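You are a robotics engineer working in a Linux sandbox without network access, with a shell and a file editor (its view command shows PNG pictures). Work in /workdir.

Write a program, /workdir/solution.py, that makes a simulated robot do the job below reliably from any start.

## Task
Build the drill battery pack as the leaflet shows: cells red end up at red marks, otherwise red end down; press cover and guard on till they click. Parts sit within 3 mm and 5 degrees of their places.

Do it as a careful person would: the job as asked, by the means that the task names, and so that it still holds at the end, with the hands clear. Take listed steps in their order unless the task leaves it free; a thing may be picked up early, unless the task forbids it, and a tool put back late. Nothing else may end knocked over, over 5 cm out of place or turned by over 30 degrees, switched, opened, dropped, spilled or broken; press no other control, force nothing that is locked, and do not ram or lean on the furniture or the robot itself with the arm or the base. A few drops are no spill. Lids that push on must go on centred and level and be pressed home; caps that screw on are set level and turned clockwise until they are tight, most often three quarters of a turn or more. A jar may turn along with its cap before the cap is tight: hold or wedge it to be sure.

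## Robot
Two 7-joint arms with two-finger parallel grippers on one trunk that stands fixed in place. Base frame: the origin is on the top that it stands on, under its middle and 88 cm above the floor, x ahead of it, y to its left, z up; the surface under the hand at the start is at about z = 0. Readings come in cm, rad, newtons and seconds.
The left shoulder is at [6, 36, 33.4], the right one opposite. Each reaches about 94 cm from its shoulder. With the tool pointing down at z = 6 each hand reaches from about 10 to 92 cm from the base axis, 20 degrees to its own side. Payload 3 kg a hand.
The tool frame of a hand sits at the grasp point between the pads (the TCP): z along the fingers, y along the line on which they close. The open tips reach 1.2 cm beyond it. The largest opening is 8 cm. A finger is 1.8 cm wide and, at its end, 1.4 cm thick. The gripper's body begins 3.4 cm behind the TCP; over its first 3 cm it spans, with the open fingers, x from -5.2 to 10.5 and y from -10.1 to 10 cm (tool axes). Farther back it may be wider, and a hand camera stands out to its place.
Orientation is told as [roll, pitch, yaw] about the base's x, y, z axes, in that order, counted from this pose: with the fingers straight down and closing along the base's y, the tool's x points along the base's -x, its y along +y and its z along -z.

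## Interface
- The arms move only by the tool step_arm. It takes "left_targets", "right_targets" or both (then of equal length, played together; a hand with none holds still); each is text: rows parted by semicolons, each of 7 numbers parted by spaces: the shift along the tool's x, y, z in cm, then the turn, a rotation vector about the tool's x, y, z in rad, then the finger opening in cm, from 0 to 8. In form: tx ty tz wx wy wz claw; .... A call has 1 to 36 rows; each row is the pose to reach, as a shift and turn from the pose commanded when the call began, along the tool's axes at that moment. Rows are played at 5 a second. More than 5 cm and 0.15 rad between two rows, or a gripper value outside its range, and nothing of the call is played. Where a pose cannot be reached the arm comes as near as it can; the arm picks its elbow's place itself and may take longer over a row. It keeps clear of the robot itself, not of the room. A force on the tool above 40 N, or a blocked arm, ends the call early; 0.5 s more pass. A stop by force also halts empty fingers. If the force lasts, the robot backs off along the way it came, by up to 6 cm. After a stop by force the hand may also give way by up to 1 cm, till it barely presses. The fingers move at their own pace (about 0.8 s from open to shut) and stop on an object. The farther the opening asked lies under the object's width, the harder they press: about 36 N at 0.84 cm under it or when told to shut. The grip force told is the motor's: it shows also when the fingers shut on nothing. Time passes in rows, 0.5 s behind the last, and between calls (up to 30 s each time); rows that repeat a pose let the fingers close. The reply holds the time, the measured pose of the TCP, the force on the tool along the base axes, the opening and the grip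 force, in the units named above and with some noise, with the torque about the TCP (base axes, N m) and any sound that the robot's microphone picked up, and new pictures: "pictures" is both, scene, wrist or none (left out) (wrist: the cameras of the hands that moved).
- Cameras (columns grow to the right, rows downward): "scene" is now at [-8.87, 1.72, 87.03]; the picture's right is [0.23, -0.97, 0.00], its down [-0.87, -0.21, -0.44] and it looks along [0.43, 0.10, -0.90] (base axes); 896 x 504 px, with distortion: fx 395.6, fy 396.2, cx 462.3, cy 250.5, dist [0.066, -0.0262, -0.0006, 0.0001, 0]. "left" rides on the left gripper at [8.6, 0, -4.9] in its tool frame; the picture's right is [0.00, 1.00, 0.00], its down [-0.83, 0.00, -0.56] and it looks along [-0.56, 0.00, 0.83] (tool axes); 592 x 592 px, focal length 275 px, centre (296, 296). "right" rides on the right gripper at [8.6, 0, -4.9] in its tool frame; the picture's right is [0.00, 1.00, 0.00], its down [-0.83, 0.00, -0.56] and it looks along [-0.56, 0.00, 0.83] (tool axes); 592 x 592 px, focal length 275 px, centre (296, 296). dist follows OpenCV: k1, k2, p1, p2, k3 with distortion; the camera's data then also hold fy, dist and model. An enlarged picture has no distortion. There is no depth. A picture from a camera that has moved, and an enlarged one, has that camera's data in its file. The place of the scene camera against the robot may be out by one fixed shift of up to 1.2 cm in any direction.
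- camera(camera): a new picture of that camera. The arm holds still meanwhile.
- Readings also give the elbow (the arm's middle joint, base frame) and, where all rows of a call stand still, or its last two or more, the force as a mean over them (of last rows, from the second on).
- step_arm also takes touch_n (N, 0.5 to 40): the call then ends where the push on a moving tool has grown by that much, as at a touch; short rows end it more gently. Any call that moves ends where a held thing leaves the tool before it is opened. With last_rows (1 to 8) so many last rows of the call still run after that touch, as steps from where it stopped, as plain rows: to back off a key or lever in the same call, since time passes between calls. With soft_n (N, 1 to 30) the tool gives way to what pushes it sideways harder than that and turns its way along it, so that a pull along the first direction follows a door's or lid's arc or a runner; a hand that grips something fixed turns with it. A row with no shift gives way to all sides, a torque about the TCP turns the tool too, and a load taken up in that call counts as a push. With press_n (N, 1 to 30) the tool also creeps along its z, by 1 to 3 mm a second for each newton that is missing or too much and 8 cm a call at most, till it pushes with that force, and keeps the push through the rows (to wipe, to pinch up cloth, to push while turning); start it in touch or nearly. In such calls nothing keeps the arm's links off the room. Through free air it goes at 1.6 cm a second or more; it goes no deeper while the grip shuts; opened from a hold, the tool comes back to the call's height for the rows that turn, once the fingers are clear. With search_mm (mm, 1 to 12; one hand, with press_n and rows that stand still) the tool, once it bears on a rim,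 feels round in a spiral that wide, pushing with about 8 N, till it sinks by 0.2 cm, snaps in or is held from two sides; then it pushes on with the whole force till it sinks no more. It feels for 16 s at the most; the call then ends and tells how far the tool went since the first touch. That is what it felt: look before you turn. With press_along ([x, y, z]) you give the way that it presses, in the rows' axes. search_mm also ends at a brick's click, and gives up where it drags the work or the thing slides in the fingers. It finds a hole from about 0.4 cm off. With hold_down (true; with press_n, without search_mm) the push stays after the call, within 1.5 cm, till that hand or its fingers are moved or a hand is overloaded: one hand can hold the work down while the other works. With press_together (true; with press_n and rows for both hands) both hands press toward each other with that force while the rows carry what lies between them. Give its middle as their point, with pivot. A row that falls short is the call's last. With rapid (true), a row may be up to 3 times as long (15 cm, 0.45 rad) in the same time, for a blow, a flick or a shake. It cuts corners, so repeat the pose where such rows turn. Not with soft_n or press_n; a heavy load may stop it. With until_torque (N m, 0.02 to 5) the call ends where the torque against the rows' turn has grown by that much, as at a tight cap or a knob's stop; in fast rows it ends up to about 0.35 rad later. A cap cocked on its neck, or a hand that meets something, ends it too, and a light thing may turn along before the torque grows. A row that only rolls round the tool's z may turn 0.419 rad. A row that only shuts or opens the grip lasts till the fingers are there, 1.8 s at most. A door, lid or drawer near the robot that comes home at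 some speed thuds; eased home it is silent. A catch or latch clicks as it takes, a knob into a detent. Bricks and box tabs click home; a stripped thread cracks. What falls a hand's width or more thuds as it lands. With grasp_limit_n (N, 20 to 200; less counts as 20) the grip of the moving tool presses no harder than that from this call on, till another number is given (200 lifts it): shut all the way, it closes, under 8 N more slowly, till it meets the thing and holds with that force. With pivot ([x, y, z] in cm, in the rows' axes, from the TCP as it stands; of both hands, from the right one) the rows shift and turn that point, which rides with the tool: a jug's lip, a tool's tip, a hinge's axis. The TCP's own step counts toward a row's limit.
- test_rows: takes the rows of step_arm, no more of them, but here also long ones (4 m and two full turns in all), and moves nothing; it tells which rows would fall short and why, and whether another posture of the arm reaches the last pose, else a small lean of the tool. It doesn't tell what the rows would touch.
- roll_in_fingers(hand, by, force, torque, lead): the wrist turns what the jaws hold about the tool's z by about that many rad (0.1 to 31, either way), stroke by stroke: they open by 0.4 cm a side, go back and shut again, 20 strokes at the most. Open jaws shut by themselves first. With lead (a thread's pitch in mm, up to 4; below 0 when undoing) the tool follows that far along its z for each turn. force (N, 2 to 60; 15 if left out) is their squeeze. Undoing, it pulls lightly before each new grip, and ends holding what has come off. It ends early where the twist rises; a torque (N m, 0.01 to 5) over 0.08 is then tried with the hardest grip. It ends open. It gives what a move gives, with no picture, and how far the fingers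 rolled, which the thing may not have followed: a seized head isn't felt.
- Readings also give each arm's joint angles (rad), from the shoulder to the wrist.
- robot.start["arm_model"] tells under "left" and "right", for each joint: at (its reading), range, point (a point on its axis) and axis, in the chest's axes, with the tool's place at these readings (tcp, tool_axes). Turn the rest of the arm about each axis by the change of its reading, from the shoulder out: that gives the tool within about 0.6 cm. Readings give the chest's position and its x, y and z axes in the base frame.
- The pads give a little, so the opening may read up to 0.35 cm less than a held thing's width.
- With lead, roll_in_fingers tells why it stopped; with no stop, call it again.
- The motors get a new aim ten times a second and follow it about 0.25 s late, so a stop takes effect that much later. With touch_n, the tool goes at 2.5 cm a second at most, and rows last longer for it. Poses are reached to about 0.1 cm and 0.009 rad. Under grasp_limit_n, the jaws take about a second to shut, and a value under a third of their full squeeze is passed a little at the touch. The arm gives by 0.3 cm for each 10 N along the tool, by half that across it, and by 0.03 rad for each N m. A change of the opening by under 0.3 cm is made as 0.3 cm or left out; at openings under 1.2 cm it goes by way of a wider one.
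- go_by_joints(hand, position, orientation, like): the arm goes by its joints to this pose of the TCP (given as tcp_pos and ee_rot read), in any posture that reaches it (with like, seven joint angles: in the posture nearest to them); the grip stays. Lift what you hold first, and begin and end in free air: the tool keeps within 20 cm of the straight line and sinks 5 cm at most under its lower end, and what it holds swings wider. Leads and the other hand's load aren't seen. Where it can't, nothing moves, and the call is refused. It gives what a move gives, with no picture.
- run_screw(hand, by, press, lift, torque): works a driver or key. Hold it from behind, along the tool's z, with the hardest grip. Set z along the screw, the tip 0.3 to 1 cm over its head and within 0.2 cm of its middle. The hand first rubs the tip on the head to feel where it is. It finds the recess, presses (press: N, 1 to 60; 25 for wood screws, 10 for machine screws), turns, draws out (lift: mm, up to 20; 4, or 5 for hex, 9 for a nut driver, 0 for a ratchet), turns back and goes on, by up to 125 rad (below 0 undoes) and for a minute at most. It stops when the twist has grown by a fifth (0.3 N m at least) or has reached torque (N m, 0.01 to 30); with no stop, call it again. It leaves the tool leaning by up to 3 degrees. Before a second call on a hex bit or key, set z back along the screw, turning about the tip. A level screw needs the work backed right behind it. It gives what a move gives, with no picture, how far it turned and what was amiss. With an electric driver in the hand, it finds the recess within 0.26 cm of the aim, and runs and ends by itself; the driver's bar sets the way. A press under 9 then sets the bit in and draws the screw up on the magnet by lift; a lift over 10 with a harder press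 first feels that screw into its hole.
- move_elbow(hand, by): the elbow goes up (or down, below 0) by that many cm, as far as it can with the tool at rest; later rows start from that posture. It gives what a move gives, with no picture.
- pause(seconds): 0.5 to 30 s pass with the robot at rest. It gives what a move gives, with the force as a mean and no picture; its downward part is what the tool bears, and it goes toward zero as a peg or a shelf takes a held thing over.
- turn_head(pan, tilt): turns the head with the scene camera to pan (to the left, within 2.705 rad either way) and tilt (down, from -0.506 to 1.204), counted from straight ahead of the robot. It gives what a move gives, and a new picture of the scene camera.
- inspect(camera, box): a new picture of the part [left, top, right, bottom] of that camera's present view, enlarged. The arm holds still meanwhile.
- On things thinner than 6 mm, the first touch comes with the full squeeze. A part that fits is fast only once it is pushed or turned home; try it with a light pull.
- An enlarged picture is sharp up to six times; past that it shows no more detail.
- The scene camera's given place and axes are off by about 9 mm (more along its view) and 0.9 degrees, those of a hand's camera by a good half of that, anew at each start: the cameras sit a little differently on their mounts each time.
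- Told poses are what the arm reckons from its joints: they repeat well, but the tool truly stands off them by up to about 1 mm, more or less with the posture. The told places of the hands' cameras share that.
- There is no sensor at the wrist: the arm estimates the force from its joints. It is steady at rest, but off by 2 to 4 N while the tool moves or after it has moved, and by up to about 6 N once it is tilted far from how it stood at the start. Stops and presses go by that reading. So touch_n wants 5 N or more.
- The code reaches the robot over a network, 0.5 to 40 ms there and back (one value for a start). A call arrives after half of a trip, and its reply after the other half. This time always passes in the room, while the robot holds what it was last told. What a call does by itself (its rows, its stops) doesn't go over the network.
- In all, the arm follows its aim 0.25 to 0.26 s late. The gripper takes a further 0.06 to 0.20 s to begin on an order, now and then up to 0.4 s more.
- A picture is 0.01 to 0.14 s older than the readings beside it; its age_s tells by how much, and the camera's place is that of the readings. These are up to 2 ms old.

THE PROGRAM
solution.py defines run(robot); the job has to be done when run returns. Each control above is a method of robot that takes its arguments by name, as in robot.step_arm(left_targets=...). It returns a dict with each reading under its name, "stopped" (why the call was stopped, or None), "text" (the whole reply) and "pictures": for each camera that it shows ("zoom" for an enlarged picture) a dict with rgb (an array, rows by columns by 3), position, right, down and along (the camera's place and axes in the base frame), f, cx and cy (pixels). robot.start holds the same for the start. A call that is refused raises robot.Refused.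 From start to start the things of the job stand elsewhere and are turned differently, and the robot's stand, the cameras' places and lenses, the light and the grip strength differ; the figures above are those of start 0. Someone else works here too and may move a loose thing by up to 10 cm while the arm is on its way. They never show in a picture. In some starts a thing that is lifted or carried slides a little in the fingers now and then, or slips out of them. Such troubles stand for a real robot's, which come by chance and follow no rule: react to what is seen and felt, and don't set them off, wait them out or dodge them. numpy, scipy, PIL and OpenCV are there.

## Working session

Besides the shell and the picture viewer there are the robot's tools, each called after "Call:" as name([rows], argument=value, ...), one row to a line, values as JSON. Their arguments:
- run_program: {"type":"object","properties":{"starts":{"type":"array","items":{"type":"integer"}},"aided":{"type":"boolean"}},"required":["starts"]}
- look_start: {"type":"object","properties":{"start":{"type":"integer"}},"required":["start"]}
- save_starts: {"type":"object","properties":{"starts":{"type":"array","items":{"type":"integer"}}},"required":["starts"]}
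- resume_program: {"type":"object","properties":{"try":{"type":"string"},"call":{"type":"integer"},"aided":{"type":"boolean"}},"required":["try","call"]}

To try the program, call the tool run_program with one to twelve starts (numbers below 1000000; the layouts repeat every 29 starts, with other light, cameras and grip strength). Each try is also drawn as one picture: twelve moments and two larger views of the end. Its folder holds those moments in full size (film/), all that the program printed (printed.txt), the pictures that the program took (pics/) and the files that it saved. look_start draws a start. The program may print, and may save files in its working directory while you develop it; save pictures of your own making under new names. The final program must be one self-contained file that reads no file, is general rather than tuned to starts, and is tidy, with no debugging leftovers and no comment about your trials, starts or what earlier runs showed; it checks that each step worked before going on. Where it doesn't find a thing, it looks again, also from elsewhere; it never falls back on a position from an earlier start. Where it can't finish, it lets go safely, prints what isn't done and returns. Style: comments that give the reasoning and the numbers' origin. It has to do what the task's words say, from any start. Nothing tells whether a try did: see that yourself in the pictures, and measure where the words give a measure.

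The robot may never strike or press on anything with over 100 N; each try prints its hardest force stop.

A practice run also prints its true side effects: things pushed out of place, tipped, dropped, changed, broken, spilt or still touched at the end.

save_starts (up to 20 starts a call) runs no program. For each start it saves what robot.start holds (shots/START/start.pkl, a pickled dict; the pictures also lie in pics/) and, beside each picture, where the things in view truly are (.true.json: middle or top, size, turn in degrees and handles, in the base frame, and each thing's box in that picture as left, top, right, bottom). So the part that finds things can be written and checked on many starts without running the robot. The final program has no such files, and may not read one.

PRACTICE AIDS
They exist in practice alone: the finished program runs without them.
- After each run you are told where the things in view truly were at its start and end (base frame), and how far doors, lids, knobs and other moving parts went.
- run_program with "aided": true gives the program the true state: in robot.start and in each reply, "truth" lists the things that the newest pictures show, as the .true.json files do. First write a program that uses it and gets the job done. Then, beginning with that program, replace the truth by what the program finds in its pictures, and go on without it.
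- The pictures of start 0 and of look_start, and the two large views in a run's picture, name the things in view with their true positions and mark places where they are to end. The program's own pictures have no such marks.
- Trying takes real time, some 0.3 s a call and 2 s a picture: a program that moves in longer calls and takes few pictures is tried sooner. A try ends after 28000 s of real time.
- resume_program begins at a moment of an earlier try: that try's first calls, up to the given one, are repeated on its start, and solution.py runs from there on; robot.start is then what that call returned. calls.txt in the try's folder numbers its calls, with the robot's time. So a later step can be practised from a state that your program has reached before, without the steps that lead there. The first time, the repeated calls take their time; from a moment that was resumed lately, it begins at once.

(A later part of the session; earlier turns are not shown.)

```bash
cd /workdir; cp bak/final_A.py solution.py; for k in 12 14 15 9; do echo == $k; grep -v '^  #' runs/051_start$k/log.txt | cut -c1-260 | grep -v "^ cal\|^  cells" | head -60; done
```

```text
== 12
 found True [('co', 37.5, -9.2, 1.0), ('pl', 19.6, -7.5, 1.0), ('gu', 36.3, 18.7, 1.0), ('ce', 46.3, 41.4, 0.0), ('ce', 38.5, 29.2, -1.0), ('ce', 38.5, 39.6, 1.0), ('ce', 41.9, 16.5, 1.0), ('ce', 28.7, 34.5, 1.0), ('ce', 32.3, 29.2, 1.0), ('ce', 32.3, 44.8, 1.
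 target hold 4.3 1.4 l c4.3 tilt0.53 yaw-22
 route 12.2 cell [46.3 41.4  1.1] [1. 0. 0.] l c2.4 tilt0.17 yaw1 gap 1.4 -> l c7.2 tilt0.15 yaw120
  refit 0.69 [-0.024 -0.014 -0.012] [ 0.001 -0.006 -0.   ]
 ASIDE
  lowered -0.01 [ 0.004 -0.019  0.01   0.002 -0.    -0.003]
 MID [46.867 39.501  1.1  ]
 route 0.0 cell [46.9 39.5  1.1] [-0.5   0.87 -0.  ] l c1.1 tilt0.37 yaw-150 gap 1.4 -> l c1.1 tilt0.37 yaw-150
  refit 0.96 [0.042 0.116 0.007] [-0.008 -0.    -0.   ]
 ASIDE
  lowered 0.20 [-0.129 -0.048 -0.156 -0.001  0.001  0.002]
 PLACED [58.7 38.7  1.1] 113
STEP (-2, 1) after call 113 cpu 78
 TROUBLE no hand can take the cell
 found True [('co', 37.5, -9.2, 1.0), ('pl', 19.6, -7.5, 1.0), ('gu', 36.4, 18.7, 1.0), ('ce', 28.8, 34.5, 1.0), ('ce', 58.1, 38.9, 0.0), ('ce', 38.5, 29.2, -1.0), ('ce', 42.0, 16.5, 1.0), ('ce', 38.5, 34.4, -1.0), ('ce', 38.6, 39.6, 1.0), ('ce', 32.4, 23.9, -
STEP (-2, 1) after call 141 cpu 151
 TROUBLE no hand can take the cell
 found True [('co', 37.5, -9.2, 1.0), ('pl', 19.6, -7.5, 1.0), ('gu', 36.3, 18.7, 1.0), ('ce', 28.8, 34.5, 1.0), ('ce', 38.5, 29.2, -1.0), ('ce', 32.4, 39.6, -1.0), ('ce', 38.6, 39.6, 1.0), ('ce', 38.6, 34.4, -1.0), ('ce', 42.0, 16.5, 1.0), ('ce', 32.3, 44.8, 
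 found True [('co', 37.4, -9.3, 1.0), ('pl', 19.6, -7.5, 1.0), ('gu', 36.3, 18.7, 1.0), ('ce', 58.1, 38.9, 0.0), ('ce', 38.5, 39.6, 1.0), ('ce', 41.9, 16.5, 1.0), ('ce', 28.7, 34.5, 1.0), ('ce', 38.5, 29.2, -1.0), ('ce', 32.3, 44.8, 1.0), ('ce', 32.3, 29.2, 1.
STEP (-2, 1) after call 168 cpu 248
 TROUBLE no hand can take the cell
 found True [('co', 37.5, -9.2, 1.0), ('pl', 19.6, -7.5, 1.0), ('gu', 36.3, 18.7, 1.0), ('ce', 28.7, 34.5, 1.0), ('ce', 32.4, 39.6, -1.0), ('ce', 38.6, 29.2, -1.0), ('ce', 38.5, 39.6, 1.0), ('ce', 38.5, 34.4, -1.0), ('ce', 32.3, 44.9, 1.0), ('ce', 32.3, 29.2, 
 found True [('co', 37.5, -9.2, 1.0), ('pl', 19.6, -7.4, 1.0), ('gu', 36.3, 18.7, 1.0), ('ce', 58.1, 38.9, 0.0), ('ce', 38.5, 39.6, 1.0), ('ce', 28.7, 34.5, 1.0), ('ce', 32.3, 44.8, 1.0), ('ce', 41.9, 16.5, 1.0), ('ce', 38.5, 29.2, -1.0), ('ce', 32.3, 29.2, 1.
STEP (-2, 1) after call 246 cpu 358
 route 14.8 cell [58.1 38.9  1.1] [-0.37 -0.93  0.  ] l c4.3 tilt0.53 yaw-22 gap 1.4 -> l c1.4 tilt0.45 yaw-150
  refit 0.91 [-0.034 -0.038  0.029] [-0.001 -0.004  0.   ]
 ASIDE
 TROUBLE the cell slipped out of the left hand
 found True [('co', 37.5, -9.2, 1.0), ('pl', 19.6, -7.5, 1.0), ('gu', 36.4, 18.7, 1.0), ('ce', 48.8, 38.6, 0.0), ('ce', 32.4, 39.5, -1.0), ('ce', 28.8, 34.5, 1.0), ('ce', 38.6, 29.2, -1.0), ('ce', 32.4, 44.8, 1.0), ('ce', 38.6, 34.4, -1.0), ('ce', 32.3, 29.2, 
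 found True [('co', 37.4, -9.2, 1.0), ('pl', 19.6, -7.5, 1.0), ('gu', 36.3, 18.7, 1.0), ('ce', 48.8, 38.5, 0.0), ('ce', 38.5, 39.6, 1.0), ('ce', 28.7, 34.5, 1.0), ('ce', 32.3, 44.8, 1.0), ('ce', 41.9, 16.5, 1.0), ('ce', 38.5, 29.2, -1.0), ('ce', 32.3, 29.2, 1.
STEP (-2, 1) after call 295 cpu 426
 route 5.8 cell [48.8 38.5  1.1] [-0.46 -0.89  0.  ] l c1.7 tilt0.08 yaw63 gap 1.4 -> r c0.4 tilt0.00 yaw0
  refit 0.98 [-0.001  0.013  0.008] [-0.     0.003  0.   ]
  held 0.96 (2) [0.015 0.035 0.022] [-0.     0.013  0.001]
  go_by_joints REFUSED it found no way there; nothing moved right [29.9 18.3 16. ] [0. 0. 0.] [ 1.2  0.4 -0.   2.1  0.   0.7  1.2]
  go_by_joints REFUSED it found no way there; nothing moved right [29.9 18.3 22. ] [0. 0. 0.] [ 1.2  0.3 -0.   2.   0.   0.9  1.2]
  go_by_joints REFUSED it found no way there; nothing moved right [29.9 18.3 30. ] [0. 0. 0.] [ 1.2  0.2 -0.   1.9  0.   1.   1.2]
  held 0.92 (2) [-0.016  0.005 -0.021] [ 0.002  0.    -0.   ]
  lowered 0.04 [ 0.006  0.002 -0.036  0.002  0.002 -0.003]
END cpu 429
== 14
 found True [('co', 37.4, -9.2, 1.0), ('pl', 19.6, -11.0, 0.99), ('gu', 20.6, 29.8, 0.91), ('ce', 46.1, 42.4, -0.0), ('ce', 40.4, 18.5, 1.0), ('ce', 38.5, 29.2, -1.0), ('ce', 28.6, 33.6, 1.0), ('ce', 32.3, 29.2, 1.0), ('ce', 28.7, 49.3, 1.0), ('ce', 38.5, 34.4
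 target hold 4.3 1.4 l c4.5 tilt0.43 yaw90
 route 2.8 cell [46.1 42.4  1.1] [ 1.   -0.02 -0.  ] l c1.8 tilt0.00 yaw-1 gap 1.4 -> l c1.0 tilt0.00 yaw90
  refit 0.70 [ 0.039  0.016 -0.01 ] [-0.001  0.003 -0.   ]
 ASIDE
  lowered -0.00 [-0.062  0.004  0.     0.002 -0.    -0.002]
 MID [48.27  41.027  1.1  ]
 route 0.0 cell [48.3 41.   1.1] [ 0.87  0.5  -0.  ] l c1.9 tilt0.27 yaw-60 gap 1.4 -> l c1.9 tilt0.27 yaw-60
  refit 0.97 [-0.17   0.366  0.001] [ 0.002 -0.    -0.   ]
 ASIDE
  lowered 0.02 [-0.002 -0.02  -0.017 -0.001 -0.001 -0.003]
 PLACED [51.1 51.1  1.1] 104
STEP (-2, 1) after call 104 cpu 75
 TROUBLE the left hand has no clear way
STEP (-2, 1) after call 108 cpu 109
 TROUBLE no hand can take the cell
 found False [('co', 37.4, -9.2, 1.0), ('pl', 19.6, -11.0, 1.0), ('gu', 20.5, 29.7, 0.91), ('ce', 28.5, 33.6, 1.0), ('ce', 32.2, 39.5, -1.0), ('ce', 40.4, 18.5, 1.0), ('ce', 38.4, 29.2, -1.0), ('ce', 38.4, 34.4, -1.0), ('ce', 32.2, 29.2, 1.0), ('ce', 32.3, 23.
 found True [('co', 37.4, -9.2, 1.0), ('pl', 19.6, -11.0, 1.0), ('gu', 20.6, 29.8, 0.9), ('ce', 28.6, 33.6, 1.0), ('ce', 40.4, 18.5, 1.0), ('ce', 51.1, 50.9, 0.0), ('ce', 38.4, 29.2, -1.0), ('ce', 32.3, 29.2, 1.0), ('ce', 28.7, 49.3, 1.0), ('ce', 35.5, 48.8, 1
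STEP (-2, 1) after call 142 cpu 212
 TROUBLE no hand can take the cell
 found False [('co', 37.4, -9.2, 1.0), ('pl', 19.6, -11.1, 1.0), ('gu', 20.5, 29.7, 0.91), ('ce', 28.6, 33.6, 1.0), ('ce', 32.2, 39.6, -1.0), ('ce', 32.3, 29.2, 1.0), ('ce', 28.6, 49.4, 1.0), ('ce', 38.4, 34.4, -1.0), ('ce', 40.4, 18.5, 1.0), ('ce', 32.2, 24.0
 found True [('co', 37.4, -9.2, 1.0), ('pl', 19.5, -11.0, 1.0), ('gu', 20.5, 29.8, 0.91), ('ce', 28.6, 33.6, 1.0), ('ce', 51.1, 50.9, 0.0), ('ce', 40.4, 18.5, 1.0), ('ce', 32.3, 29.2, 1.0), ('ce', 28.7, 49.3, 1.0), ('ce', 35.4, 48.8, 1.0), ('ce', 38.5, 29.2, -
STEP (-2, 1) after call 221 cpu 362
 route 13.6 cell [51.1 50.9  1.1] [-1.  0.  0.] l c4.5 tilt0.43 yaw90 gap 1.4 -> l c0.4 tilt0.35 yaw-150
  refit 0.95 [ 0.032  0.089 -0.   ] [-0.    -0.001  0.   ]
 ASIDE
  lowered -0.05 [ 0.004  0.04   0.047 -0.002  0.001 -0.005]
 route 0.5 cell [32.3 24.   3.1] [ 0. -0. -1.] r c0.1 tilt0.00 yaw53 gap 1.4 -> r c0.4 tilt0.00 yaw0
  refit 0.58 [-0.026 -0.016 -0.004] [0.    0.001 0.038]
  held 0.92 (2) [-0.014  0.014 -0.017] [ 0.003 -0.016 -0.   ]
  lowered 0.06 [-0.025 -0.013 -0.056  0.003 -0.002 -0.001]
END cpu 396
== 15
 found True [('co', 36.1, -11.3, 1.0), ('pl', 21.9, -7.9, 1.0), ('gu', 22.8, 27.7, 1.0), ('ce', 38.5, 39.7, 1.0), ('ce', 35.5, 13.6, 1.0), ('ce', 46.3, 41.7, 0.0), ('ce', 32.3, 34.5, 1.0), ('ce', 38.5, 29.3, -1.0), ('ce', 29.3, 43.9, 1.0), ('ce', 32.3, 29.3, 1
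 target hold 4.3 1.4 l c8.9 tilt0.53 yaw-90
 route 11.7 cell [46.3 41.7  1.1] [ 1.   -0.02  0.  ] l c2.3 tilt0.17 yaw-1 gap 1.4 -> l c6.7 tilt0.15 yaw120
  refit 0.67 [-0.045 -0.037 -0.014] [ 0.001 -0.007 -0.   ]
 ASIDE
  lowered -0.01 [0.044 0.012 0.004 0.005 0.    0.003]
 MID [46.864 39.533  1.1  ]
 route 0.0 cell [46.9 39.5  1.1] [-0.5   0.87 -0.  ] l c1.1 tilt0.37 yaw-150 gap 1.4 -> l c1.1 tilt0.37 yaw-150
  refit 0.96 [ 0.074  0.061 -0.017] [-0.001 -0.     0.   ]
 ASIDE
  lowered -0.04 [ 0.032 -0.02   0.028  0.     0.001  0.   ]
 PLACED [51.9 23.   1.1] 108
STEP (-2, 1) after call 108 cpu 75
 TROUBLE no hand can take the cell
 found False [('co', 36.1, -11.3, 1.0), ('pl', 21.9, -7.9, 1.0), ('gu', 22.8, 27.7, 1.0), ('ce', 38.5, 29.2, -1.0), ('ce', 38.5, 34.5, -1.0), ('ce', 38.5, 39.7, 1.0), ('ce', 29.3, 43.9, 1.0), ('ce', 35.5, 13.6, 1.0), ('ce', 32.3, 24.0, -1.0), ('ce', 32.3, 34.5
 found True [('co', 36.1, -11.3, 1.0), ('pl', 21.9, -7.9, 1.0), ('gu', 22.8, 27.7, 1.0), ('ce', 35.5, 13.6, 1.0), ('ce', 38.5, 29.2, -1.0), ('ce', 29.3, 43.9, 1.0), ('ce', 32.3, 29.2, 1.0), ('ce', 32.3, 34.5, 1.0), ('ce', 38.5, 39.7, 1.0), ('ce', 32.3, 24.0, -
STEP (-2, 1) after call 139 cpu 175
 TROUBLE no hand can take the cell
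 found False [('co', 36.1, -11.3, 1.0), ('pl', 21.9, -7.9, 1.0), ('gu', 22.8, 27.7, 1.0), ('ce', 38.5, 34.4, -1.0), ('ce', 35.5, 13.6, 1.0), ('ce', 38.5, 39.7, 1.0), ('ce', 38.5, 29.3, -1.0), ('ce', 32.3, 29.2, 1.0), ('ce', 32.4, 39.6, -1.0), ('ce', 32.3, 34.5
 found True [('co', 36.1, -11.3, 1.0), ('pl', 21.9, -7.9, 1.0), ('gu', 22.8, 27.6, 1.0), ('ce', 35.5, 13.6, 1.0), ('ce', 38.5, 39.6, 1.0), ('ce', 38.5, 29.3, -1.0), ('ce', 32.3, 29.2, 1.0), ('ce', 29.3, 43.9, 1.0), ('ce', 32.3, 34.4, 1.0), ('ce', 32.3, 24.0, -
STEP (-2, 1) after call 168 cpu 268
 TROUBLE no hand can take the cell
 found False [('co', 36.1, -11.3, 1.0), ('pl', 21.9, -7.9, 1.0), ('gu', 22.8, 27.7, 1.0), ('ce', 32.3, 39.7, -1.0), ('ce', 38.5, 34.5, -1.0), ('ce', 38.5, 39.7, 1.0), ('ce', 29.2, 44.0, 1.0), ('ce', 32.3, 29.3, 1.0), ('ce', 35.5, 13.7, 1.0), ('ce', 38.5, 29.3,
 found True [('co', 36.1, -11.3, 1.0), ('pl', 21.9, -7.9, 1.0), ('gu', 22.8, 27.7, 1.0), ('ce', 38.5, 39.7, 1.0), ('ce', 35.5, 13.7, 1.0), ('ce', 32.3, 34.5, 1.0), ('ce', 29.3, 43.9, 1.0), ('ce', 32.3, 29.3, 1.0), ('ce', 38.5, 29.3, -1.0), ('ce', 32.3, 24.1, -
STEP (-2, 1) after call 242 cpu 390
 route 19.6 cell [51.9 23.   1.1] [-1. -0.  0.] l c8.9 tilt0.53 yaw-90 gap 1.4 -> l c0.4 tilt0.45 yaw-150
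  refit 0.00 [0. 0. 0.] [0. 0. 0.]
 TROUBLE the cell is not where it was
 found True [('co', 36.1, -11.3, 1.0), ('pl', 21.9, -7.9, 1.0), ('gu', 22.8, 27.7, 1.0), ('ce', 38.5, 34.4, -1.0), ('ce', 45.5, 31.2, 0.0), ('ce', 29.3, 43.9, 1.0), ('ce', 38.5, 29.2, -1.0), ('ce', 38.5, 39.7, 1.0), ('ce', 32.3, 39.6, -1.0), ('ce', 32.3, 29.3,
 found True [('co', 36.1, -11.3, 1.0), ('pl', 21.9, -7.9, 1.0), ('gu', 22.8, 27.6, 1.0), ('ce', 38.5, 39.6, 1.0), ('ce', 45.5, 31.2, 0.0), ('ce', 29.3, 43.9, 1.0), ('ce', 35.5, 13.6, 1.0), ('ce', 32.3, 29.2, 1.0), ('ce', 32.3, 34.4, 1.0), ('ce', 38.5, 29.2, -1
STEP (-2, 1) after call 277 cpu 454
 route 9.9 cell [45.5 31.2  1.1] [-0.  1.  0.] l c2.0 tilt0.17 yaw-101 gap 2.6 -> r c0.4 tilt0.00 yaw-0
  refit 0.98 [-0.035  0.028  0.01 ] [ 0.    -0.007 -0.   ]
  held 0.99 (2) [-0.14  -0.031  0.083] [ 0.001 -0.007  0.01 ]
  held 0.77 (51) [-0.023 -0.026 -0.029] [-0.002 -0.004  0.001]
  lowered -0.05 [ 0.021 -0.006  0.049  0.003 -0.001 -0.003]
END cpu 461
== 9
 found True [('co', 37.4, -9.2, 1.0), ('pl', 20.7, -10.9, 0.99), ('gu', 43.5, 39.3, 0.89), ('ce', 37.9, 51.5, 0.0), ('ce', 32.3, 44.9, 1.0), ('ce', 38.5, 29.2, -1.0), ('ce', 32.3, 29.2, 1.0), ('ce', 32.3, 34.4, 1.0), ('ce', 38.5, 39.6, 1.0), ('ce', 38.5, 34.4,
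 target hold 4.3 1.4 l c6.4 tilt0.53 yaw-17
 route 6.9 cell [37.9 51.5  1.1] [0.08 1.   0.  ] l c1.7 tilt0.08 yaw86 gap 1.4 -> l c3.2 tilt0.00 yaw-30
  refit 0.73 [-0.008  0.011  0.01 ] [0.    0.001 0.   ]
 ASIDE
  lowered 0.04 [-0.006 -0.003 -0.04  -0.002  0.002 -0.003]
 MID [48.289 44.016  1.1  ]
 route 0.0 cell [48.3 44.   1.1] [ 0.87 -0.5  -0.  ] l c4.0 tilt0.37 yaw60 gap 1.4 -> l c4.0 tilt0.37 yaw60
  refit 0.97 [-0.077 -0.11  -0.002] [ 0.002  0.    -0.   ]
 ASIDE
  go_by_joints REFUSED it found no way there; nothing moved left [36.8 38.6 14.4] [0.37 0.43 1.04] [ 1.  -0.1 -1.2  2.6  0.   1.1  0.8]
  go_by_joints REFUSED it found no way there; nothing moved left [33.6 39.9 11.1] [0.41 0.35 1.09] [ 1.  -0.  -1.2  2.7 -0.   1.   0.9]
  go_by_joints REFUSED it found no way there; nothing moved left [33.6 39.9 11.1] [0.41 0.35 1.09] [ 1.  -0.  -1.2  2.7 -0.   1.   0.9]
  go_by_joints REFUSED it found no way there; nothing moved left [33.6 39.9 11.1] [0.41 0.35 1.09] [ 1.  -0.  -1.2  2.7 -0.   1.   0.9]
  go_by_joints REFUSED it found no way there; nothing moved left [36.6 22.6 14.2] [-0.12  0.49  0.32] [ 1.2 -0.1 -1.   2.7  0.4  0.9  0.3]
  go_by_joints REFUSED it found no way there; nothing moved left [36.6 22.6 14.2] [-0.12  0.49  0.32] [ 1.2 -0.1 -1.   2.7  0.4  0.9  0.3]
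  go_by_joints REFUSED it found no way there; nothing moved left [36.6 22.6 14.2] [-0.12  0.49  0.32] [ 1.2 -0.1 -1.   2.7  0.4  0.9  0.3]
  go_by_joints REFUSED it found no way there; nothing moved left [37.4 22.5 15.2] [-0.16  0.5   0.31] [ 1.2 -0.1 -0.9  2.7  0.4  0.9  0.3]
  go_by_joints REFUSED it found no way there; nothing moved left [37.4 35.3 14.8] [-0.41  0.52  0.29] [ 0.9 -0.2 -1.2  2.7  0.4  1.  -0.1]
 TROUBLE the left hand has no clear way
Traceback (most recent call last):
  File "solution.py", line 2222, in run
    job.set_aside(job.fetch(Route(0, part, pick, pick)), [goal, goal @ turn(x=PI)])
    ~~~~~~~~~~~~~^^^^^^^^^^^^^^^^^^^^^^^^^^^^^^^^^^^^^^^^^^^^^^^^^^^^^^^^^^^^^^^^^^
  File "solution.py", line 2140, in f
    r = old(s, *a, **k)
  File "solution.py", line 1867, in set_aside
    self.bring(stand, 5)
    ~~~~~~~~~~^^^^^^^^^^
  File "solution.py", line 1564, in bring
    self.travel(stand.arm, shift(z=rise) @ stand.tool, stand.joints)
    ~~~~~~~~~~~^^^^^^^^^^^^^^^^^^^^^^^^^^^^^^^^^^^^^^^^^^^^^^^^^^^^^
  File "solution.py", line 1553, in travel
    raise Trouble(f'the {arm.side} hand has no clear way')
<run_path>.Trouble: the left hand has no clear way
```

```bash
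cd /workdir && grep -n "route 13.6" runs/051_start14/log.txt; awk '/route 13.6/{f=1} f' runs/051_start14/log.txt | cut -c1-220 | head -40; echo; awk '/route 14.8/{f=1} f' runs/051_start12/log.txt | cut -c1-220 | head -22
```

```text
235: route 13.6 cell [51.1 50.9  1.1] [-1.  0.  0.] l c4.5 tilt0.43 yaw90 gap 1.4 -> l c0.4 tilt0.35 yaw-150
 route 13.6 cell [51.1 50.9  1.1] [-1.  0.  0.] l c4.5 tilt0.43 yaw90 gap 1.4 -> l c0.4 tilt0.35 yaw-150
  #223 656.3 step l [41.64 72.   40.  ] o5.74 F [-1.8, 0.5, -0.3] q [-1.9 -0.5  0.8  2.3  1.   1.1  1.6]  
  #224 657.3 go_b l [35.97 71.97 39.98] o5.74 F [-0.8, 1.4, -0.1] q [-1.8 -0.6  0.7  2.4  1.   1.1  1.5]  
  #225 661.6 go_b l [35.94 50.34 40.04] o5.74 F [-2.1, 0.1, -0.2] q [ 0.  -0.8 -0.2  2.6 -0.6  1.3  1.6]  
  #226 664.4 go_b l [51.11 50.31 16.03] o5.74 F [-2.3, -0.3, -0.5] q [ 1.2  0.4 -1.4  2.6 -0.1  0.4  1.5]  
  #227 665.7 step l [51.14 50.31  7.65] o5.74 F [-2.8, -0.5, 0.2] q [ 0.8  0.6 -0.9  2.5  0.1  0.2  1.5]  
  #228 camera
  refit 0.95 [ 0.032  0.089 -0.   ] [-0.    -0.001  0.   ]
  #230 669.4 step l [51.12 50.43  1.61] o5.74 F [-1.6, 0.1, 0.3] q [ 0.6  0.7 -0.7  2.5  0.1  0.1  1.5] {'touch_n': 8} 
  #231 671.2 step l [51.12 50.44  1.61] o4.22 F [-1.6, 0.1, 0.5] q [ 0.6  0.7 -0.7  2.5  0.1  0.1  1.5]  
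  #232 673.4 step l [50.23 48.15  2.81] o4.22 F [-1.4, 0.4, -1.3] q [ 0.8  0.7 -0.8  2.5  0.1  0.2  1.5] {'touch_n': 8} 
 ASIDE
  #234 675.4 step l [50.24 48.15 16.05] o4.22 F [-2.1, 0.4, -2.0] q [ 1.3  0.4 -1.4  2.6 -0.1  0.5  1.5]  
  #235 677.5 go_b l [41.79 41.29 15.29] o4.22 F [-1.9, -0.4, -0.4] q [ 0.5 -0.2 -0.7  2.7 -0.3  0.7  1.6]  
  #236 679.5 go_b l [35.99 48.24 29.96] o4.22 F [-1.5, -0.8, -0.9] q [-0.2 -0.7  0.   2.9 -0.5  1.   1.6]  
  #237 681.8 go_b l [33.99 16.21 38.04] o4.22 F [-1.3, 1.2, -1.8] q [-0.4 -0.9  0.9  2.4  0.3  1.5  1.8]  
  #238 685.6 go_b l [ 34.87 -29.1   15.96] o4.22 F [-1.8, 0.6, -0.1] q [ 1.1  0.6  0.   1.8 -0.1  0.4  0.2]  
  #239 687.2 step l [ 34.87 -29.12   6.72] o4.22 F [-0.3, -0.5, -0.1] q [ 1.1  0.8  0.   1.8 -0.2  0.2  0.2]  
  #240 690.6 step l [ 34.9  -29.05   1.64] o4.22 F [-0.2, 0.0, 0.9] q [ 1.2  0.9 -0.   1.7 -0.2  0.2  0.3] {'touch_n': 8} stopped in row 13 (left hand): the force on the tool changed by as much as was asked; the commande
  lowered -0.05 [ 0.004  0.04   0.047 -0.002  0.001 -0.005]
  #241 691.8 step l [ 34.9  -29.05   1.63] o5.74 F [-0.5, 0.0, 0.3] q [ 1.2  0.9 -0.   1.7 -0.2  0.2  0.3]  
  #242 692.9 step l [ 34.83 -29.06   6.57] o5.74 F [0.7, -0.3, -0.4] q [ 1.1  0.8  0.   1.8 -0.2  0.2  0.2]  
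 route 0.5 cell [32.3 24.   3.1] [ 0. -0. -1.] r c0.1 tilt0.00 yaw53 gap 1.4 -> r c0.4 tilt0.00 yaw0
  #244 694.8 step l [ 34.83 -29.01  16.01] o5.74 F [-0.5, 0.4, -0.6] q [ 1.1  0.6  0.   1.8 -0.1  0.4  0.2]  
  #245 698.0 go_b l [33.98 16.26 38.01] o5.74 F [0.1, -0.3, 0.7] q [ 0.8 -0.9 -0.3  2.8 -0.1  0.9 -0.3]  
  #246 701.3 go_b l [27.99 55.82 48.02] o5.74 F [-0.9, 0.5, -0.5] q [-0.7 -0.8  0.   2.4  0.   1.6 -0.7]  
  #247 703.3 go_b r [ 33.97 -16.1   37.99] o7.99 F [2.3, -0.7, 1.3] q [-0.3 -0.9  0.7  2.5  0.5  1.4  0.1]  
  #248 706.4 go_b r [32.25 24.02 15.92] o7.99 F [1.1, -2.4, 1.3] q [ 1.2  0.5  0.   1.8 -0.   0.8  0.2]  
  #249 707.5 step r [32.23 23.94 10.45] o3.60 F [-0.6, -0.6, 0.4] q [ 1.1  0.6  0.   1.8 -0.   0.7  0.2]  
  #250 camera
  refit 0.58 [-0.026 -0.016 -0.004] [0.    0.001 0.038]
  #252 711.3 step r [32.27 23.92  4.43] o3.60 F [-0.9, 0.1, 2.9] q [ 1.1  0.7  0.   1.8 -0.   0.6  0.3] {'touch_n': 8} 
  #253 712.6 step r [32.27 23.93  4.45] o2.18 F [-1.2, 0.6, 3.1] q [ 1.1  0.7  0.   1.8 -0.   0.6  0.3]  
  #255 714.5 step r [32.3  23.99 16.01] o2.18 F [-0.2, 0.5, 1.0] q [ 1.1  0.5  0.   1.8 -0.   0.8  0.3]  
  #256 716.4 go_b r [29.85 18.25 16.01] o2.18 F [-0.4, -0.1, 1.3] q [ 1.2  0.4  0.   2.1 -0.   0.7  1.2]  
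  #257 717.5 step r [29.86 18.28 10.82] o2.18 F [-1.0, 0.0, 1.7] q [ 1.1  0.5  0.   2.1 -0.   0.6  1.2]  
  #258 inspect
  held 0.92 (2) [-0.014  0.014 -0.017] [ 0.003 -0.016 -0.   ]
  #259 721.3 step r [29.88 18.25  4.88] o2.18 F [1.0, -0.2, 1.6] q [1.1 0.6 0.  2.  0.  0.5 1.1] {'touch_n': 8} stopped in row 15 (right hand): the force on the tool changed by as much as was asked; the commanded pose no
  lowered 0.06 [-0.025 -0.013 -0.056  0.003 -0.002 -0.001]

 route 14.8 cell [58.1 38.9  1.1] [-0.37 -0.93  0.  ] l c4.3 tilt0.53 yaw-22 gap 1.4 -> l c1.4 tilt0.45 yaw-150
  #248 725.7 step l [41.59 71.98 40.02] o5.74 F [0.1, 0.5, -2.1] q [-1.9 -0.5  0.8  2.3  1.   1.1  1.6]  
  #249 726.7 go_b l [36.06 71.99 40.06] o5.74 F [1.1, -0.4, -0.8] q [-1.8 -0.6  0.7  2.4  1.   1.2  1.5]  
  #250 731.2 go_b l [35.96 39.1  40.04] o5.74 F [1.0, 0.7, -0.1] q [-0.3 -1.2  0.   2.9  0.4  1.  -0.8]  
  #251 733.5 go_b l [41.74 48.99 18.11] o5.74 F [-0.6, -1.3, 0.4] q [-1.1 -0.3  0.9  2.7 -0.2  0.7 -0.4]  
  #252 735.1 go_b l [47.73 42.13 13.56] o5.74 F [-0.4, 1.2, -0.6] q [-1.6  0.2  1.4  2.6 -0.5  0.6 -0.2]  
  #253 736.8 go_b l [57.59 39.13 30.  ] o5.74 F [0.2, 0.2, -0.8] q [-2.   0.6  1.8  2.5 -0.7  0.4  0. ]  
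  #254 739.1 step l [57.6  39.11  7.64] o5.74 F [-0.7, 0.8, 0.3] q [-0.6  0.5  0.3  2.5 -0.7 -0.3 -0. ]  
  #255 camera
  refit 0.91 [-0.034 -0.038  0.029] [-0.001 -0.004  0.   ]
  #257 742.7 step l [57.55 39.08  1.67] o5.74 F [0.4, -0.2, 0.0] q [-0.4  0.7  0.2  2.4 -0.6 -0.4 -0.1] {'touch_n': 8} 
  #258 744.3 step l [57.55 39.05  1.68] o4.25 F [0.3, 1.1, -0.7] q [-0.4  0.7  0.2  2.4 -0.6 -0.4 -0.1]  
 ASIDE
  #260 747.6 step l [57.54 39.1  40.05] o4.25 F [0.6, -0.9, -2.2] q [-2.1  0.7  2.1  2.4 -0.7  0.7 -0. ]  
  #261 749.3 go_b l [48.88 37.83 15.94] o4.25 F [-0.2, 0.0, -0.1] q [-1.6  0.2  1.5  2.5 -0.5  0.8 -0.1]  
  #262 750.5 go_b l [47.43 39.01 14.73] o0.00 F [-0.7, 1.3, -0.8] q [-1.6  0.1  1.5  2.6 -0.4  0.7 -0.2]  heard: thud | stopped (left hand): the held thing left the tool; the commanded pose is now the measured one
 TROUBLE the cell slipped out of the left hand
  #264 752.3 step l [47.47 38.95 30.11] o0.00 F [0.0, -0.3, -1.8] q [-2.1  0.5  2.2  2.4 -0.6  1.3 -0.1]  
  #266 753.9 step l [47.47 39.01 40.05] o0.00 F [0.5, -0.7, -1.0] q [-2.1  0.6  2.3  2.2 -0.5  1.5 -0.1]  
  #267 756.1 go_b l [36.84 37.61 18.91] o0.00 F [-0.7, -1.8, -0.4] q [-1.4 -0.1  1.5  2.5 -0.1  1.4 -0.5]  
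  #268 758.1 go_b l [35.96 39.   29.99] o0.00 F [-0.5, 0.9, 0.0] q [-0.8 -0.9  0.7  2.8  0.4  1.3 -0.9]  
  #269 760.1 go_b l [27.97 55.8  47.97] o0.00 F [0.5, -0.9, -0.7] q [-0.7 -0.8  0.   2.4  0.   1.6 -0.7]  
```

```bash
cd /workdir && awk '/route 0.0/{f=1} f' runs/051_start9/log.txt | cut -c1-200 | head -70; cat src/d_arm.py
```

```text
 route 0.0 cell [48.3 44.   1.1] [ 0.87 -0.5  -0.  ] l c4.0 tilt0.37 yaw60 gap 1.4 -> l c4.0 tilt0.37 yaw60
  #96 201.6 step l [47.34 44.61 15.97] o3.61 F [0.2, 0.4, 0.5] q [-0.2 -0.1  0.   2.7 -0.   0.5 -0.7]  
  #97 203.8 go_b l [43.99 41.92  8.1 ] o3.61 F [1.5, 1.2, 2.3] q [ 0.7  0.2 -0.8  2.7  0.2  0.4  0. ]  
  #98 206.2 go_b l [47.82 43.16 16.03] o3.61 F [2.6, -0.7, 3.0] q [ 1.7  0.4 -1.6  2.8  0.4  0.3  0.7]  
  #99 207.5 step l [47.79 43.15  7.81] o5.71 F [0.6, 1.3, 1.4] q [ 1.   0.4 -0.9  2.7  0.4 -0.   0.8]  
  #100 camera
  refit 0.97 [-0.077 -0.11  -0.002] [ 0.002  0.    -0.   ]
  #102 211.2 step l [47.78 43.11  1.79] o5.71 F [1.2, 1.0, 3.7] q [ 0.6  0.6 -0.5  2.7  0.4 -0.2  0.8] {'touch_n': 8} 
  #103 212.6 step l [47.78 43.11  1.79] o4.24 F [1.3, 1.2, 3.8] q [ 0.6  0.6 -0.5  2.7  0.4 -0.2  0.8]  
 ASIDE
  #105 214.8 step l [47.78 43.04 21.99] o4.24 F [-0.1, 0.9, 1.0] q [ 2.   0.6 -1.9  2.7  0.5  0.5  0.7]  
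  #107 216.8 step l [47.67 43.06 40.04] o4.24 F [0.9, 0.8, 1.9] q [ 2.1  0.8 -2.3  2.5  0.4  1.   0.6]  
  go_by_joints REFUSED it found no way there; nothing moved left [36.8 38.6 14.4] [0.37 0.43 1.04] [ 1.  -0.1 -1.2  2.6  0.   1.1  0.8]
  go_by_joints REFUSED it found no way there; nothing moved left [33.6 39.9 11.1] [0.41 0.35 1.09] [ 1.  -0.  -1.2  2.7 -0.   1.   0.9]
  go_by_joints REFUSED it found no way there; nothing moved left [33.6 39.9 11.1] [0.41 0.35 1.09] [ 1.  -0.  -1.2  2.7 -0.   1.   0.9]
  go_by_joints REFUSED it found no way there; nothing moved left [33.6 39.9 11.1] [0.41 0.35 1.09] [ 1.  -0.  -1.2  2.7 -0.   1.   0.9]
  go_by_joints REFUSED it found no way there; nothing moved left [36.6 22.6 14.2] [-0.12  0.49  0.32] [ 1.2 -0.1 -1.   2.7  0.4  0.9  0.3]
  go_by_joints REFUSED it found no way there; nothing moved left [36.6 22.6 14.2] [-0.12  0.49  0.32] [ 1.2 -0.1 -1.   2.7  0.4  0.9  0.3]
  go_by_joints REFUSED it found no way there; nothing moved left [36.6 22.6 14.2] [-0.12  0.49  0.32] [ 1.2 -0.1 -1.   2.7  0.4  0.9  0.3]
  go_by_joints REFUSED it found no way there; nothing moved left [37.4 22.5 15.2] [-0.16  0.5   0.31] [ 1.2 -0.1 -0.9  2.7  0.4  0.9  0.3]
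  go_by_joints REFUSED it found no way there; nothing moved left [37.4 35.3 14.8] [-0.41  0.52  0.29] [ 0.9 -0.2 -1.2  2.7  0.4  1.  -0.1]
  #109 221.7 step l [33.96 16.17 37.96] o4.24 F [0.9, 1.0, 2.0] q [ 2.6  1.3 -2.2  2.5  0.6  1.5  1. ]  
  #110 225.4 go_b l [45.06 -4.26 39.65] o4.24 F [0.3, -1.0, 0.5] q [ 2.4 -0.  -1.6  1.9 -0.   1.2  1. ]  
  #111 227.4 go_b l [42.07 -0.85 38.19] o4.24 F [0.6, 2.5, 1.0] q [ 1.7 -0.2 -0.8  2.  -0.   1.2  1. ]  
  #112 229.5 go_b l [38.39  2.7  40.73] o4.24 F [1.4, 0.2, 1.2] q [ 0.8 -0.3  0.   2.2  0.   1.2  1. ]  
 TROUBLE the left hand has no clear way
Traceback (most recent call last):
  File "solution.py", line 2222, in run
    job.set_aside(job.fetch(Route(0, part, pick, pick)), [goal, goal @ turn(x=PI)])
    ~~~~~~~~~~~~~^^^^^^^^^^^^^^^^^^^^^^^^^^^^^^^^^^^^^^^^^^^^^^^^^^^^^^^^^^^^^^^^^^
  File "solution.py", line 2140, in f
    r = old(s, *a, **k)
  File "solution.py", line 1867, in set_aside
    self.bring(stand, 5)
    ~~~~~~~~~~^^^^^^^^^^
  File "solution.py", line 1564, in bring
    self.travel(stand.arm, shift(z=rise) @ stand.tool, stand.joints)
    ~~~~~~~~~~~^^^^^^^^^^^^^^^^^^^^^^^^^^^^^^^^^^^^^^^^^^^^^^^^^^^^^
  File "solution.py", line 1553, in travel
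    raise Trouble(f'the {arm.side} hand has no clear way')
<run_path>.Trouble: the left hand has no clear way


# ---------------------------------------------------------------- the arms

LINK_SKIN = 6.5 * unit(block((-1, 1), (-1, 1), (-1, -0.01), 0.7))   # the links are about 13 cm thick
HAND_TOP = np.array([(0, 0, -20.7)])                # where the last axis passes the wrist, in the tool frame


def hanging(tool):
    return tool[..., 2, 2] < -0.6


def crossed(axis, vectors):
    """The cross product, several times quicker than numpy's for these sizes."""
    x, y, z = axis
    return vectors @ np.array([[0, z, -y], [-z, 0, x], [y, -x, 0]])


def twirled(vectors, axes, angles):
    """Vectors turned about one axis after another, each time by a whole array of angles."""
    for axis, angle in zip(axes, angles):
        along = (vectors @ axis)[..., None] * axis
        vectors = along + np.cos(angle)[:, None] * (vectors - along) + np.sin(angle)[:, None] * crossed(axis, vectors)
    return vectors


def angle_about(axis, start, end):
    """The angle about an axis from one direction to another."""
    return np.arctan2((crossed(axis, start) * end).sum(-1), (start * end).sum(-1) - (start @ axis) * (end @ axis))


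def two_turns(outer, inner, start, end, flip):
    """The angles about two square axes that bring start to end; flip picks one of two answers."""
    a, b = end @ outer, start @ inner
    c = flip * np.sqrt((end ** 2).sum(-1) - a ** 2 - b ** 2)
    halfway = a[..., None] * outer + np.asarray(b)[..., None] * inner + c[..., None] * crossed(outer, inner)
    return angle_about(outer, halfway, end), angle_about(inner, start, halfway)


class Arm:
    """One arm: its kinematics, its moves and its camera."""

    def __init__(self, robot, side):
        self.robot, self.side, self.camera = robot, side, Camera()
        model = robot.start['arm_model'][side]
        chest = pose(robot.start['chest position'], np.array(robot.start['chest axes']).T)
        self.rest, (self.low, self.high) = np.array(model['at']), np.array(model['range']).T
        self.pivots, self.axes = apply(chest, model['point']), unit(np.array(model['axis']) @ chest[:3, :3].T)
        self.rest_tool = chest @ pose(model['tcp'], Rotation.from_matrix(np.array(model['tool_axes']).T).as_matrix())
        self.flange = apply(inverse(self.rest_tool), self.pivots[6])    # in the tool frame
        self.clicks = 0                                 # how many the microphone has heard in this arm's moves
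        self.note(robot.start)
        self.aim, self.grip = self.tool, 8.0
        self.load = self.hold = self.first_hold = None  # the part in the fingers, how they hold it and how they took it
        self.case, self.parked = None, False            # the case's pose as this arm has measured it

    def note(self, reply):
        side = self.side
        axes = Rotation.from_euler('xyz', reply[side + '_ee_rot']).as_matrix() @ DOWN
        self.tool = pose(reply[side + '_tcp_pos'], axes)
        self.joints, self.opening = np.array(reply[side + '_joint angles']), reply[side + '_opening']
        self.reply = reply
        sounds = [line for line in reply['text'].split('\n') if line.startswith('heard')]
        self.clicks += any('snap' in sound or 'click' in sound for sound in sounds)

    # -- kinematics

    def forward(self, joints):
        """Tool poses, joint pivots and joint axes for a batch of postures."""
        count = len(joints)
        spin, move = np.tile(np.eye(3), (count, 1, 1)), np.zeros((count, 3))
        pivots, axes = np.zeros((count, 7, 3)), np.zeros((count, 7, 3))
        for k, (pivot, axis) in enumerate(zip(self.pivots, self.axes)):
            pivots[:, k], axes[:, k] = spin @ pivot + move, spin @ axis
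            spin = spin @ Rotation.from_rotvec(np.outer(joints[:, k] - self.rest[k], axis)).as_matrix()
            move = pivots[:, k] - spin @ pivot
        tools = np.tile(np.eye(4), (count, 1, 1))
        tools[:, :3, :3], tools[:, :3, 3] = spin @ self.rest_tool[:3, :3], spin @ self.rest_tool[:3, 3] + move
        return tools, pivots, axes

    def postures(self, goal):
        """All postures that reach a pose, in closed form, for every 0.04 rad of the last joint.

        Axes 1 to 3 meet in the shoulder and axes 5 and 6 in the wrist. So the distance between
        the two gives joint 4, the shoulder's bearing from the hand gives 5 and 6, and the turn
        that is left gives 1 to 3.
        """
        axes, (shoulder, elbow, wrist, flange) = self.axes, self.pivots[[0, 3, 4, 6]]
        change = goal @ inverse(self.rest_tool)
        q7 = np.tile(np.arange(self.low[6], self.high[6], 0.04) - self.rest[6], 4)
        flips = np.repeat([[1, 1], [1, -1], [-1, 1], [-1, -1]], len(q7) // 4, axis=0).T
        seen = twirled(apply(inverse(change), shoulder) - flange, axes[6:], [q7]) + flange - wrist
        upper, lower = shoulder - elbow, wrist - elbow
        with np.errstate(invalid='ignore'):             # NaN marks what is out of reach
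            bend = np.arccos((upper @ upper + lower @ lower - (seen ** 2).sum(1)) / (2 * length(upper) * length(lower)))
            now = angle_about(axes[3], upper, lower) % (2 * PI)
            q4 = 2 * PI - bend - now
            q5, q6 = two_turns(axes[4], axes[5], seen, twirled(upper, axes[3:], [-q4]) - lower, flips[0])
            second, third = twirled(axes[1:3, None], axes[3:], (-q4, -q5, -q6, -q7)) @ change[:3, :3].T
            q1, q2 = two_turns(axes[0], axes[1], axes[2], third, flips[1])
            q3 = angle_about(axes[2], axes[1], twirled(second, axes, (-q1, -q2)))
            joints = (np.c_[q1, q2, q3, q4, q5, q6, q7] + self.rest - self.low) % (2 * PI) + self.low
            joints = joints[((joints > self.low + 0.04) & (joints < self.high - 0.04)).all(1)]
        # With the upper arm twisted round, swings go wide. With the wrist twisted round beyond a
        # hanging hand, the robot would soon meet its own body.
        joints = joints[(abs(joints[:, 2]) < 2.1) & ((abs(joints[:, 4]) < 1.6) | ~hanging(goal))]
        # Within 27 of the other arm's base, the robot keeps the elbow forward.
        if min(length(point[:2] - shoulder[:2] * (1, -1)) for point in (goal[:3, 3], *apply(goal, HAND_TOP))) < 27:
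            joints = joints[joints[:, 2] * np.sign(shoulder[1]) < -0.2]
        return joints

    def strain(self, joints):
        """How far postures are from easy ones.

        Easy means elbow up, not stretched out, and 0.3 rad of room to every stop, for closer to
        a stop the arm starts to swing its elbow on its own. The last joint needs more, as it has
        to make up for any such swing.
        """
        _, q2, q3, q4, q5, _, _ = joints.T
        crowded = np.maximum(np.r_[[0.3] * 6, 0.55] - np.minimum(self.high - joints, joints - self.low), 0)
        return ((1.5 * np.sin(q2) * np.sin(q3)) ** 2 + (0.8 * q3) ** 2 + (0.4 * q5) ** 2
                + (5 * np.maximum(1.1 - q4, 0)) ** 2 + ((8 * crowded) ** 2).sum(-1))

    def crowding(self, tools):
        """The costs of poses of the tool near an arm's base, where the robot keeps the hand off.

        By test_rows, the top of a hanging hand stays 29 from the axis of its own base and the rest
        of it 10. From the other base the forearm stays 22.5 and the hand 12. Each bound costs about 4.
        """
        own, other = self.pivots[0, :2], self.pivots[0, :2] * (1, -1)
        hand, top = apply_all(tools, HAND_POINTS)[..., :2], apply_all(tools, HAND_TOP)[..., :2]
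        forearm = own + np.linspace(0.7, 1, 7)[:, None] * (top - own)
        gaps = np.array([np.linalg.norm(points - base, axis=2).min(1)
                         for points, base in ((top, own), (hand, own), (forearm, other), (hand, other))]).T
        costs = np.maximum(2 - (gaps - (29, 10, 22.5, 12)) / (1.5, 0.75, 1, 1), 0) ** 2
        return costs.sum(1) * hanging(tools)

    def porch(self, tool):
        """A low pose moved out to 24 from the nearer base, where the hand can rise past that arm's shoulder."""
        away = (tool[:3, 3] - abs(self.pivots[0]) * (1, np.sign(tool[1, 3]), 1)) * (1, 1, 0)
        return shift(*unit(away) * max(24 - length(away), 0)) @ tool if tool[2, 3] < 24 else tool

    def posture(self, goal, near=None, chart=None):
        """The easiest posture for a pose, near a given one and clear of what the chart shows, or None."""
        choice = self.postures(goal)
        costs = self.strain(choice) + (0 if near is None else 3 * ((choice - near) ** 2).sum(1))
        choice = choice[np.argsort(costs)[:30]]
        if chart and len(choice):
            choice = choice[chart.room(self.link_points(choice)) > 1]
        return choice[0] if len(choice) else None

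    def descent(self, goal, chart, limit):
        """The strain of coming straight down to a pose and, if that is under the limit, a posture to begin from.

        The way can be harder on the arm than its end. The arm follows it with the least motion, so
        it cannot be counted on to flip its wrist over, or to turn any joint by over 0.8 rad in 7 cm.
        """
        above = [shift(z=rise) @ tool for rise, tool in ((7, goal), (14, goal), (25, self.porch(goal)))]
        line = [self.posture(goal, self.posture(above[0]), chart)]
        for tool in above[:3 if goal[2, 3] < 20 else 1]:
            if line[-1] is not None and self.strain(np.array(line)).max() < limit:
                line.append(self.posture(tool, line[-1]))
        if line[-1] is None:
            return np.inf, None
        strain = self.strain(np.array(line)).max() + (3 * max(abs(np.diff(line, axis=0)).max(initial=0) - 0.8, 0)) ** 2
        return strain, line[len(line) // 2] if strain < limit else None

    def link_points(self, joints):
        """Points under and beside the wrist, the housing behind the hand and the forearm, for a batch of postures."""
        tools, pivots, axes = self.forward(joints)
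        elbow, wrist, flange = pivots[:, 3], pivots[:, 4], pivots[:, 6]
        middles = [flange, flange - 12 * tools[:, :3, 2], wrist, wrist + 6 * axes[:, 5], wrist - 6 * axes[:, 5]]
        middles += [wrist + share * (elbow - wrist) for share in (0.25, 0.5, 0.75)]
        return (np.stack(middles, 1)[:, :, None] + LINK_SKIN).reshape(len(joints), -1, 3)

    # -- moves

    def rows(self, goals, pace, hold=0):
        """Rows along straight lines through the goals, pace cm a row at most."""
        poses, last = [], self.aim
        for goal in goals:
            way = between(last, goal)
            count = max(1, int(np.ceil(max(length(way[:3]) / pace, length(way[3:]) / 0.13))))
            poses += [last @ step(way * (k + 1) / count) for k in range(count)]
            last = goal
        return poses + [last] * hold

    def text(self, poses):
        return {self.side + '_targets': ';'.join(' '.join('%.4f' % v for v in (*between(self.aim, row), self.grip))
                                                 for row in poses)}

    def can_glide(self, *goals):
        return 'fall short' not in self.robot.test_rows(**self.text(goals))['text']

    def glide(self, *goals, pace=3.0, hold=0, **options):
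        """Straight moves. Returns whether the tool got there without a stop."""
        poses = self.rows(goals, pace, hold)
        for first in range(0, len(poses), 36):
            part = poses[first:first + 36]
            self.note(self.robot.step_arm(**self.text(part), **options))
            lag = between(part[-1], self.tool)
            there, short = length(lag[:3]) < 0.2 and length(lag[3:]) < 0.015, 'out of reach' in self.reply['text']
            arrived = not self.reply['stopped'] and (there or not short)    # a last row that fell short may catch up
            # Rows count from the commanded pose, which is only known while the tool follows it.
            self.aim = part[-1] if arrived and there and not short else self.tool
            if not arrived:
                return False
        return True

    def push(self, force, rows, **options):
        """Presses straight down for so many rows."""
        self.note(self.robot.step_arm(**self.text([self.aim] * rows), press_n=force,
                                      press_along=(-self.aim[2, :3]).tolist(), **options))
        self.aim = self.tool

        self.grip = opening
        self.glide(self.aim, hold=1)

    def strays(self, path):
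        """Whether a path of postures sinks, bows out or tips a load more than the robot allows: 5, 20 and 0.1 rad."""
        tools = self.forward(path)[0]
        places, tilts = tools[:, :3, 3], np.arccos(np.clip(-tools[:, 2, 2], -1, 1))
        return (places[:, 2].min() < places[[0, -1], 2].min() - 4
                or np.linalg.norm(places - np.linspace(places[0], places[-1], len(path)), axis=1).max() > 19
                or bool(self.load) and tilts.max() > tilts[[0, -1]].max() + 0.08)

    def swing(self, goal, joints, splits=2):
        """A move with all joints turning evenly. Returns whether the tool got there, or None if it was refused.

        For a path that strays, the robot would pick a detour that nobody has checked. So it goes in halves.
        """
        path = np.linspace(self.joints, joints, 15)
        if self.strays(path):
            halfway = self.forward(path[7:8])[0][0], path[7]
            return self.swing(*halfway, splits - 1) and self.swing(goal, joints, splits - 1) if splits else None
        axes = goal[:3, :3] @ DOWN
        yaw = heading(axes)
        level = turn(z=-yaw)[:3, :3] @ axes
        angles = np.arctan2(-level[1, 2], level[1, 1]), np.arctan2(-level[2, 0], level[0, 0]), yaw
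        try:
            self.note(self.robot.go_by_joints(hand=self.side, position=goal[:3, 3].tolist(), like=joints.tolist(),
                                              orientation=[float(angle) for angle in angles]))
        except self.robot.Refused:
            return None
        arrived = length(between(goal, self.tool)[:3]) < 0.3 and not self.reply['stopped']
        self.aim = goal if arrived else self.tool
        return arrived

    def untwist(self):
        """Undoes the twist that straight moves may wind into the upper arm, and that no ordinary swing takes out.

        With the upper arm upright, joints 1 and 3 can turn against each other while the hand hangs
        almost still, 40 above the middle of the bench.
        """
        twist, roll = np.sign(self.joints[2]) * 1.7, self.joints[6]
        if abs(self.joints[2]) <= 1.5:
            return
        for joints in ((0.8 - twist, 0, twist, 1.9, 0, 1.24, roll), (0.8, -0.3, 0, 2.2, 0, 1.24, roll)):
            joints = np.clip(joints, self.low + 0.1, self.high - 0.1)
            self.swing(self.forward(joints[None])[0][0], joints)

    def look(self, points=None):
        """A picture: the whole view, or enlarged to just hold these points."""
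        if points is None:
            picture = self.robot.camera(camera=self.side)['pictures'][self.side]
        else:
            whole = self.robot.start['pictures'][self.side]
            size = whole['rgb'].shape[0]
            spots = View(whole, self.tool, self.opening, self.camera).project(points)
            half = int(np.clip(np.ptp(spots, axis=0).max() / 2 + 5, size / 8, size / 2))
            x, y = np.clip((spots.min(0) + spots.max(0)) / 2, half, size - half).astype(int).tolist()
            box = [x - half, y - half, x + half, y + half]
            picture = self.robot.inspect(camera=self.side, box=box)['pictures']['zoom']
        return self.view(picture)

    def view(self, picture):
        # The camera's told axes have more digits than the tool's, so they give the tool's turn.
        axes = Rotation.from_matrix(np.array([picture['right'], picture['down'], picture['along']]).T).as_matrix()
        return View(picture, pose(self.tool[:3, 3], axes @ CAMERA_AXES.T), self.opening, self.camera)
```

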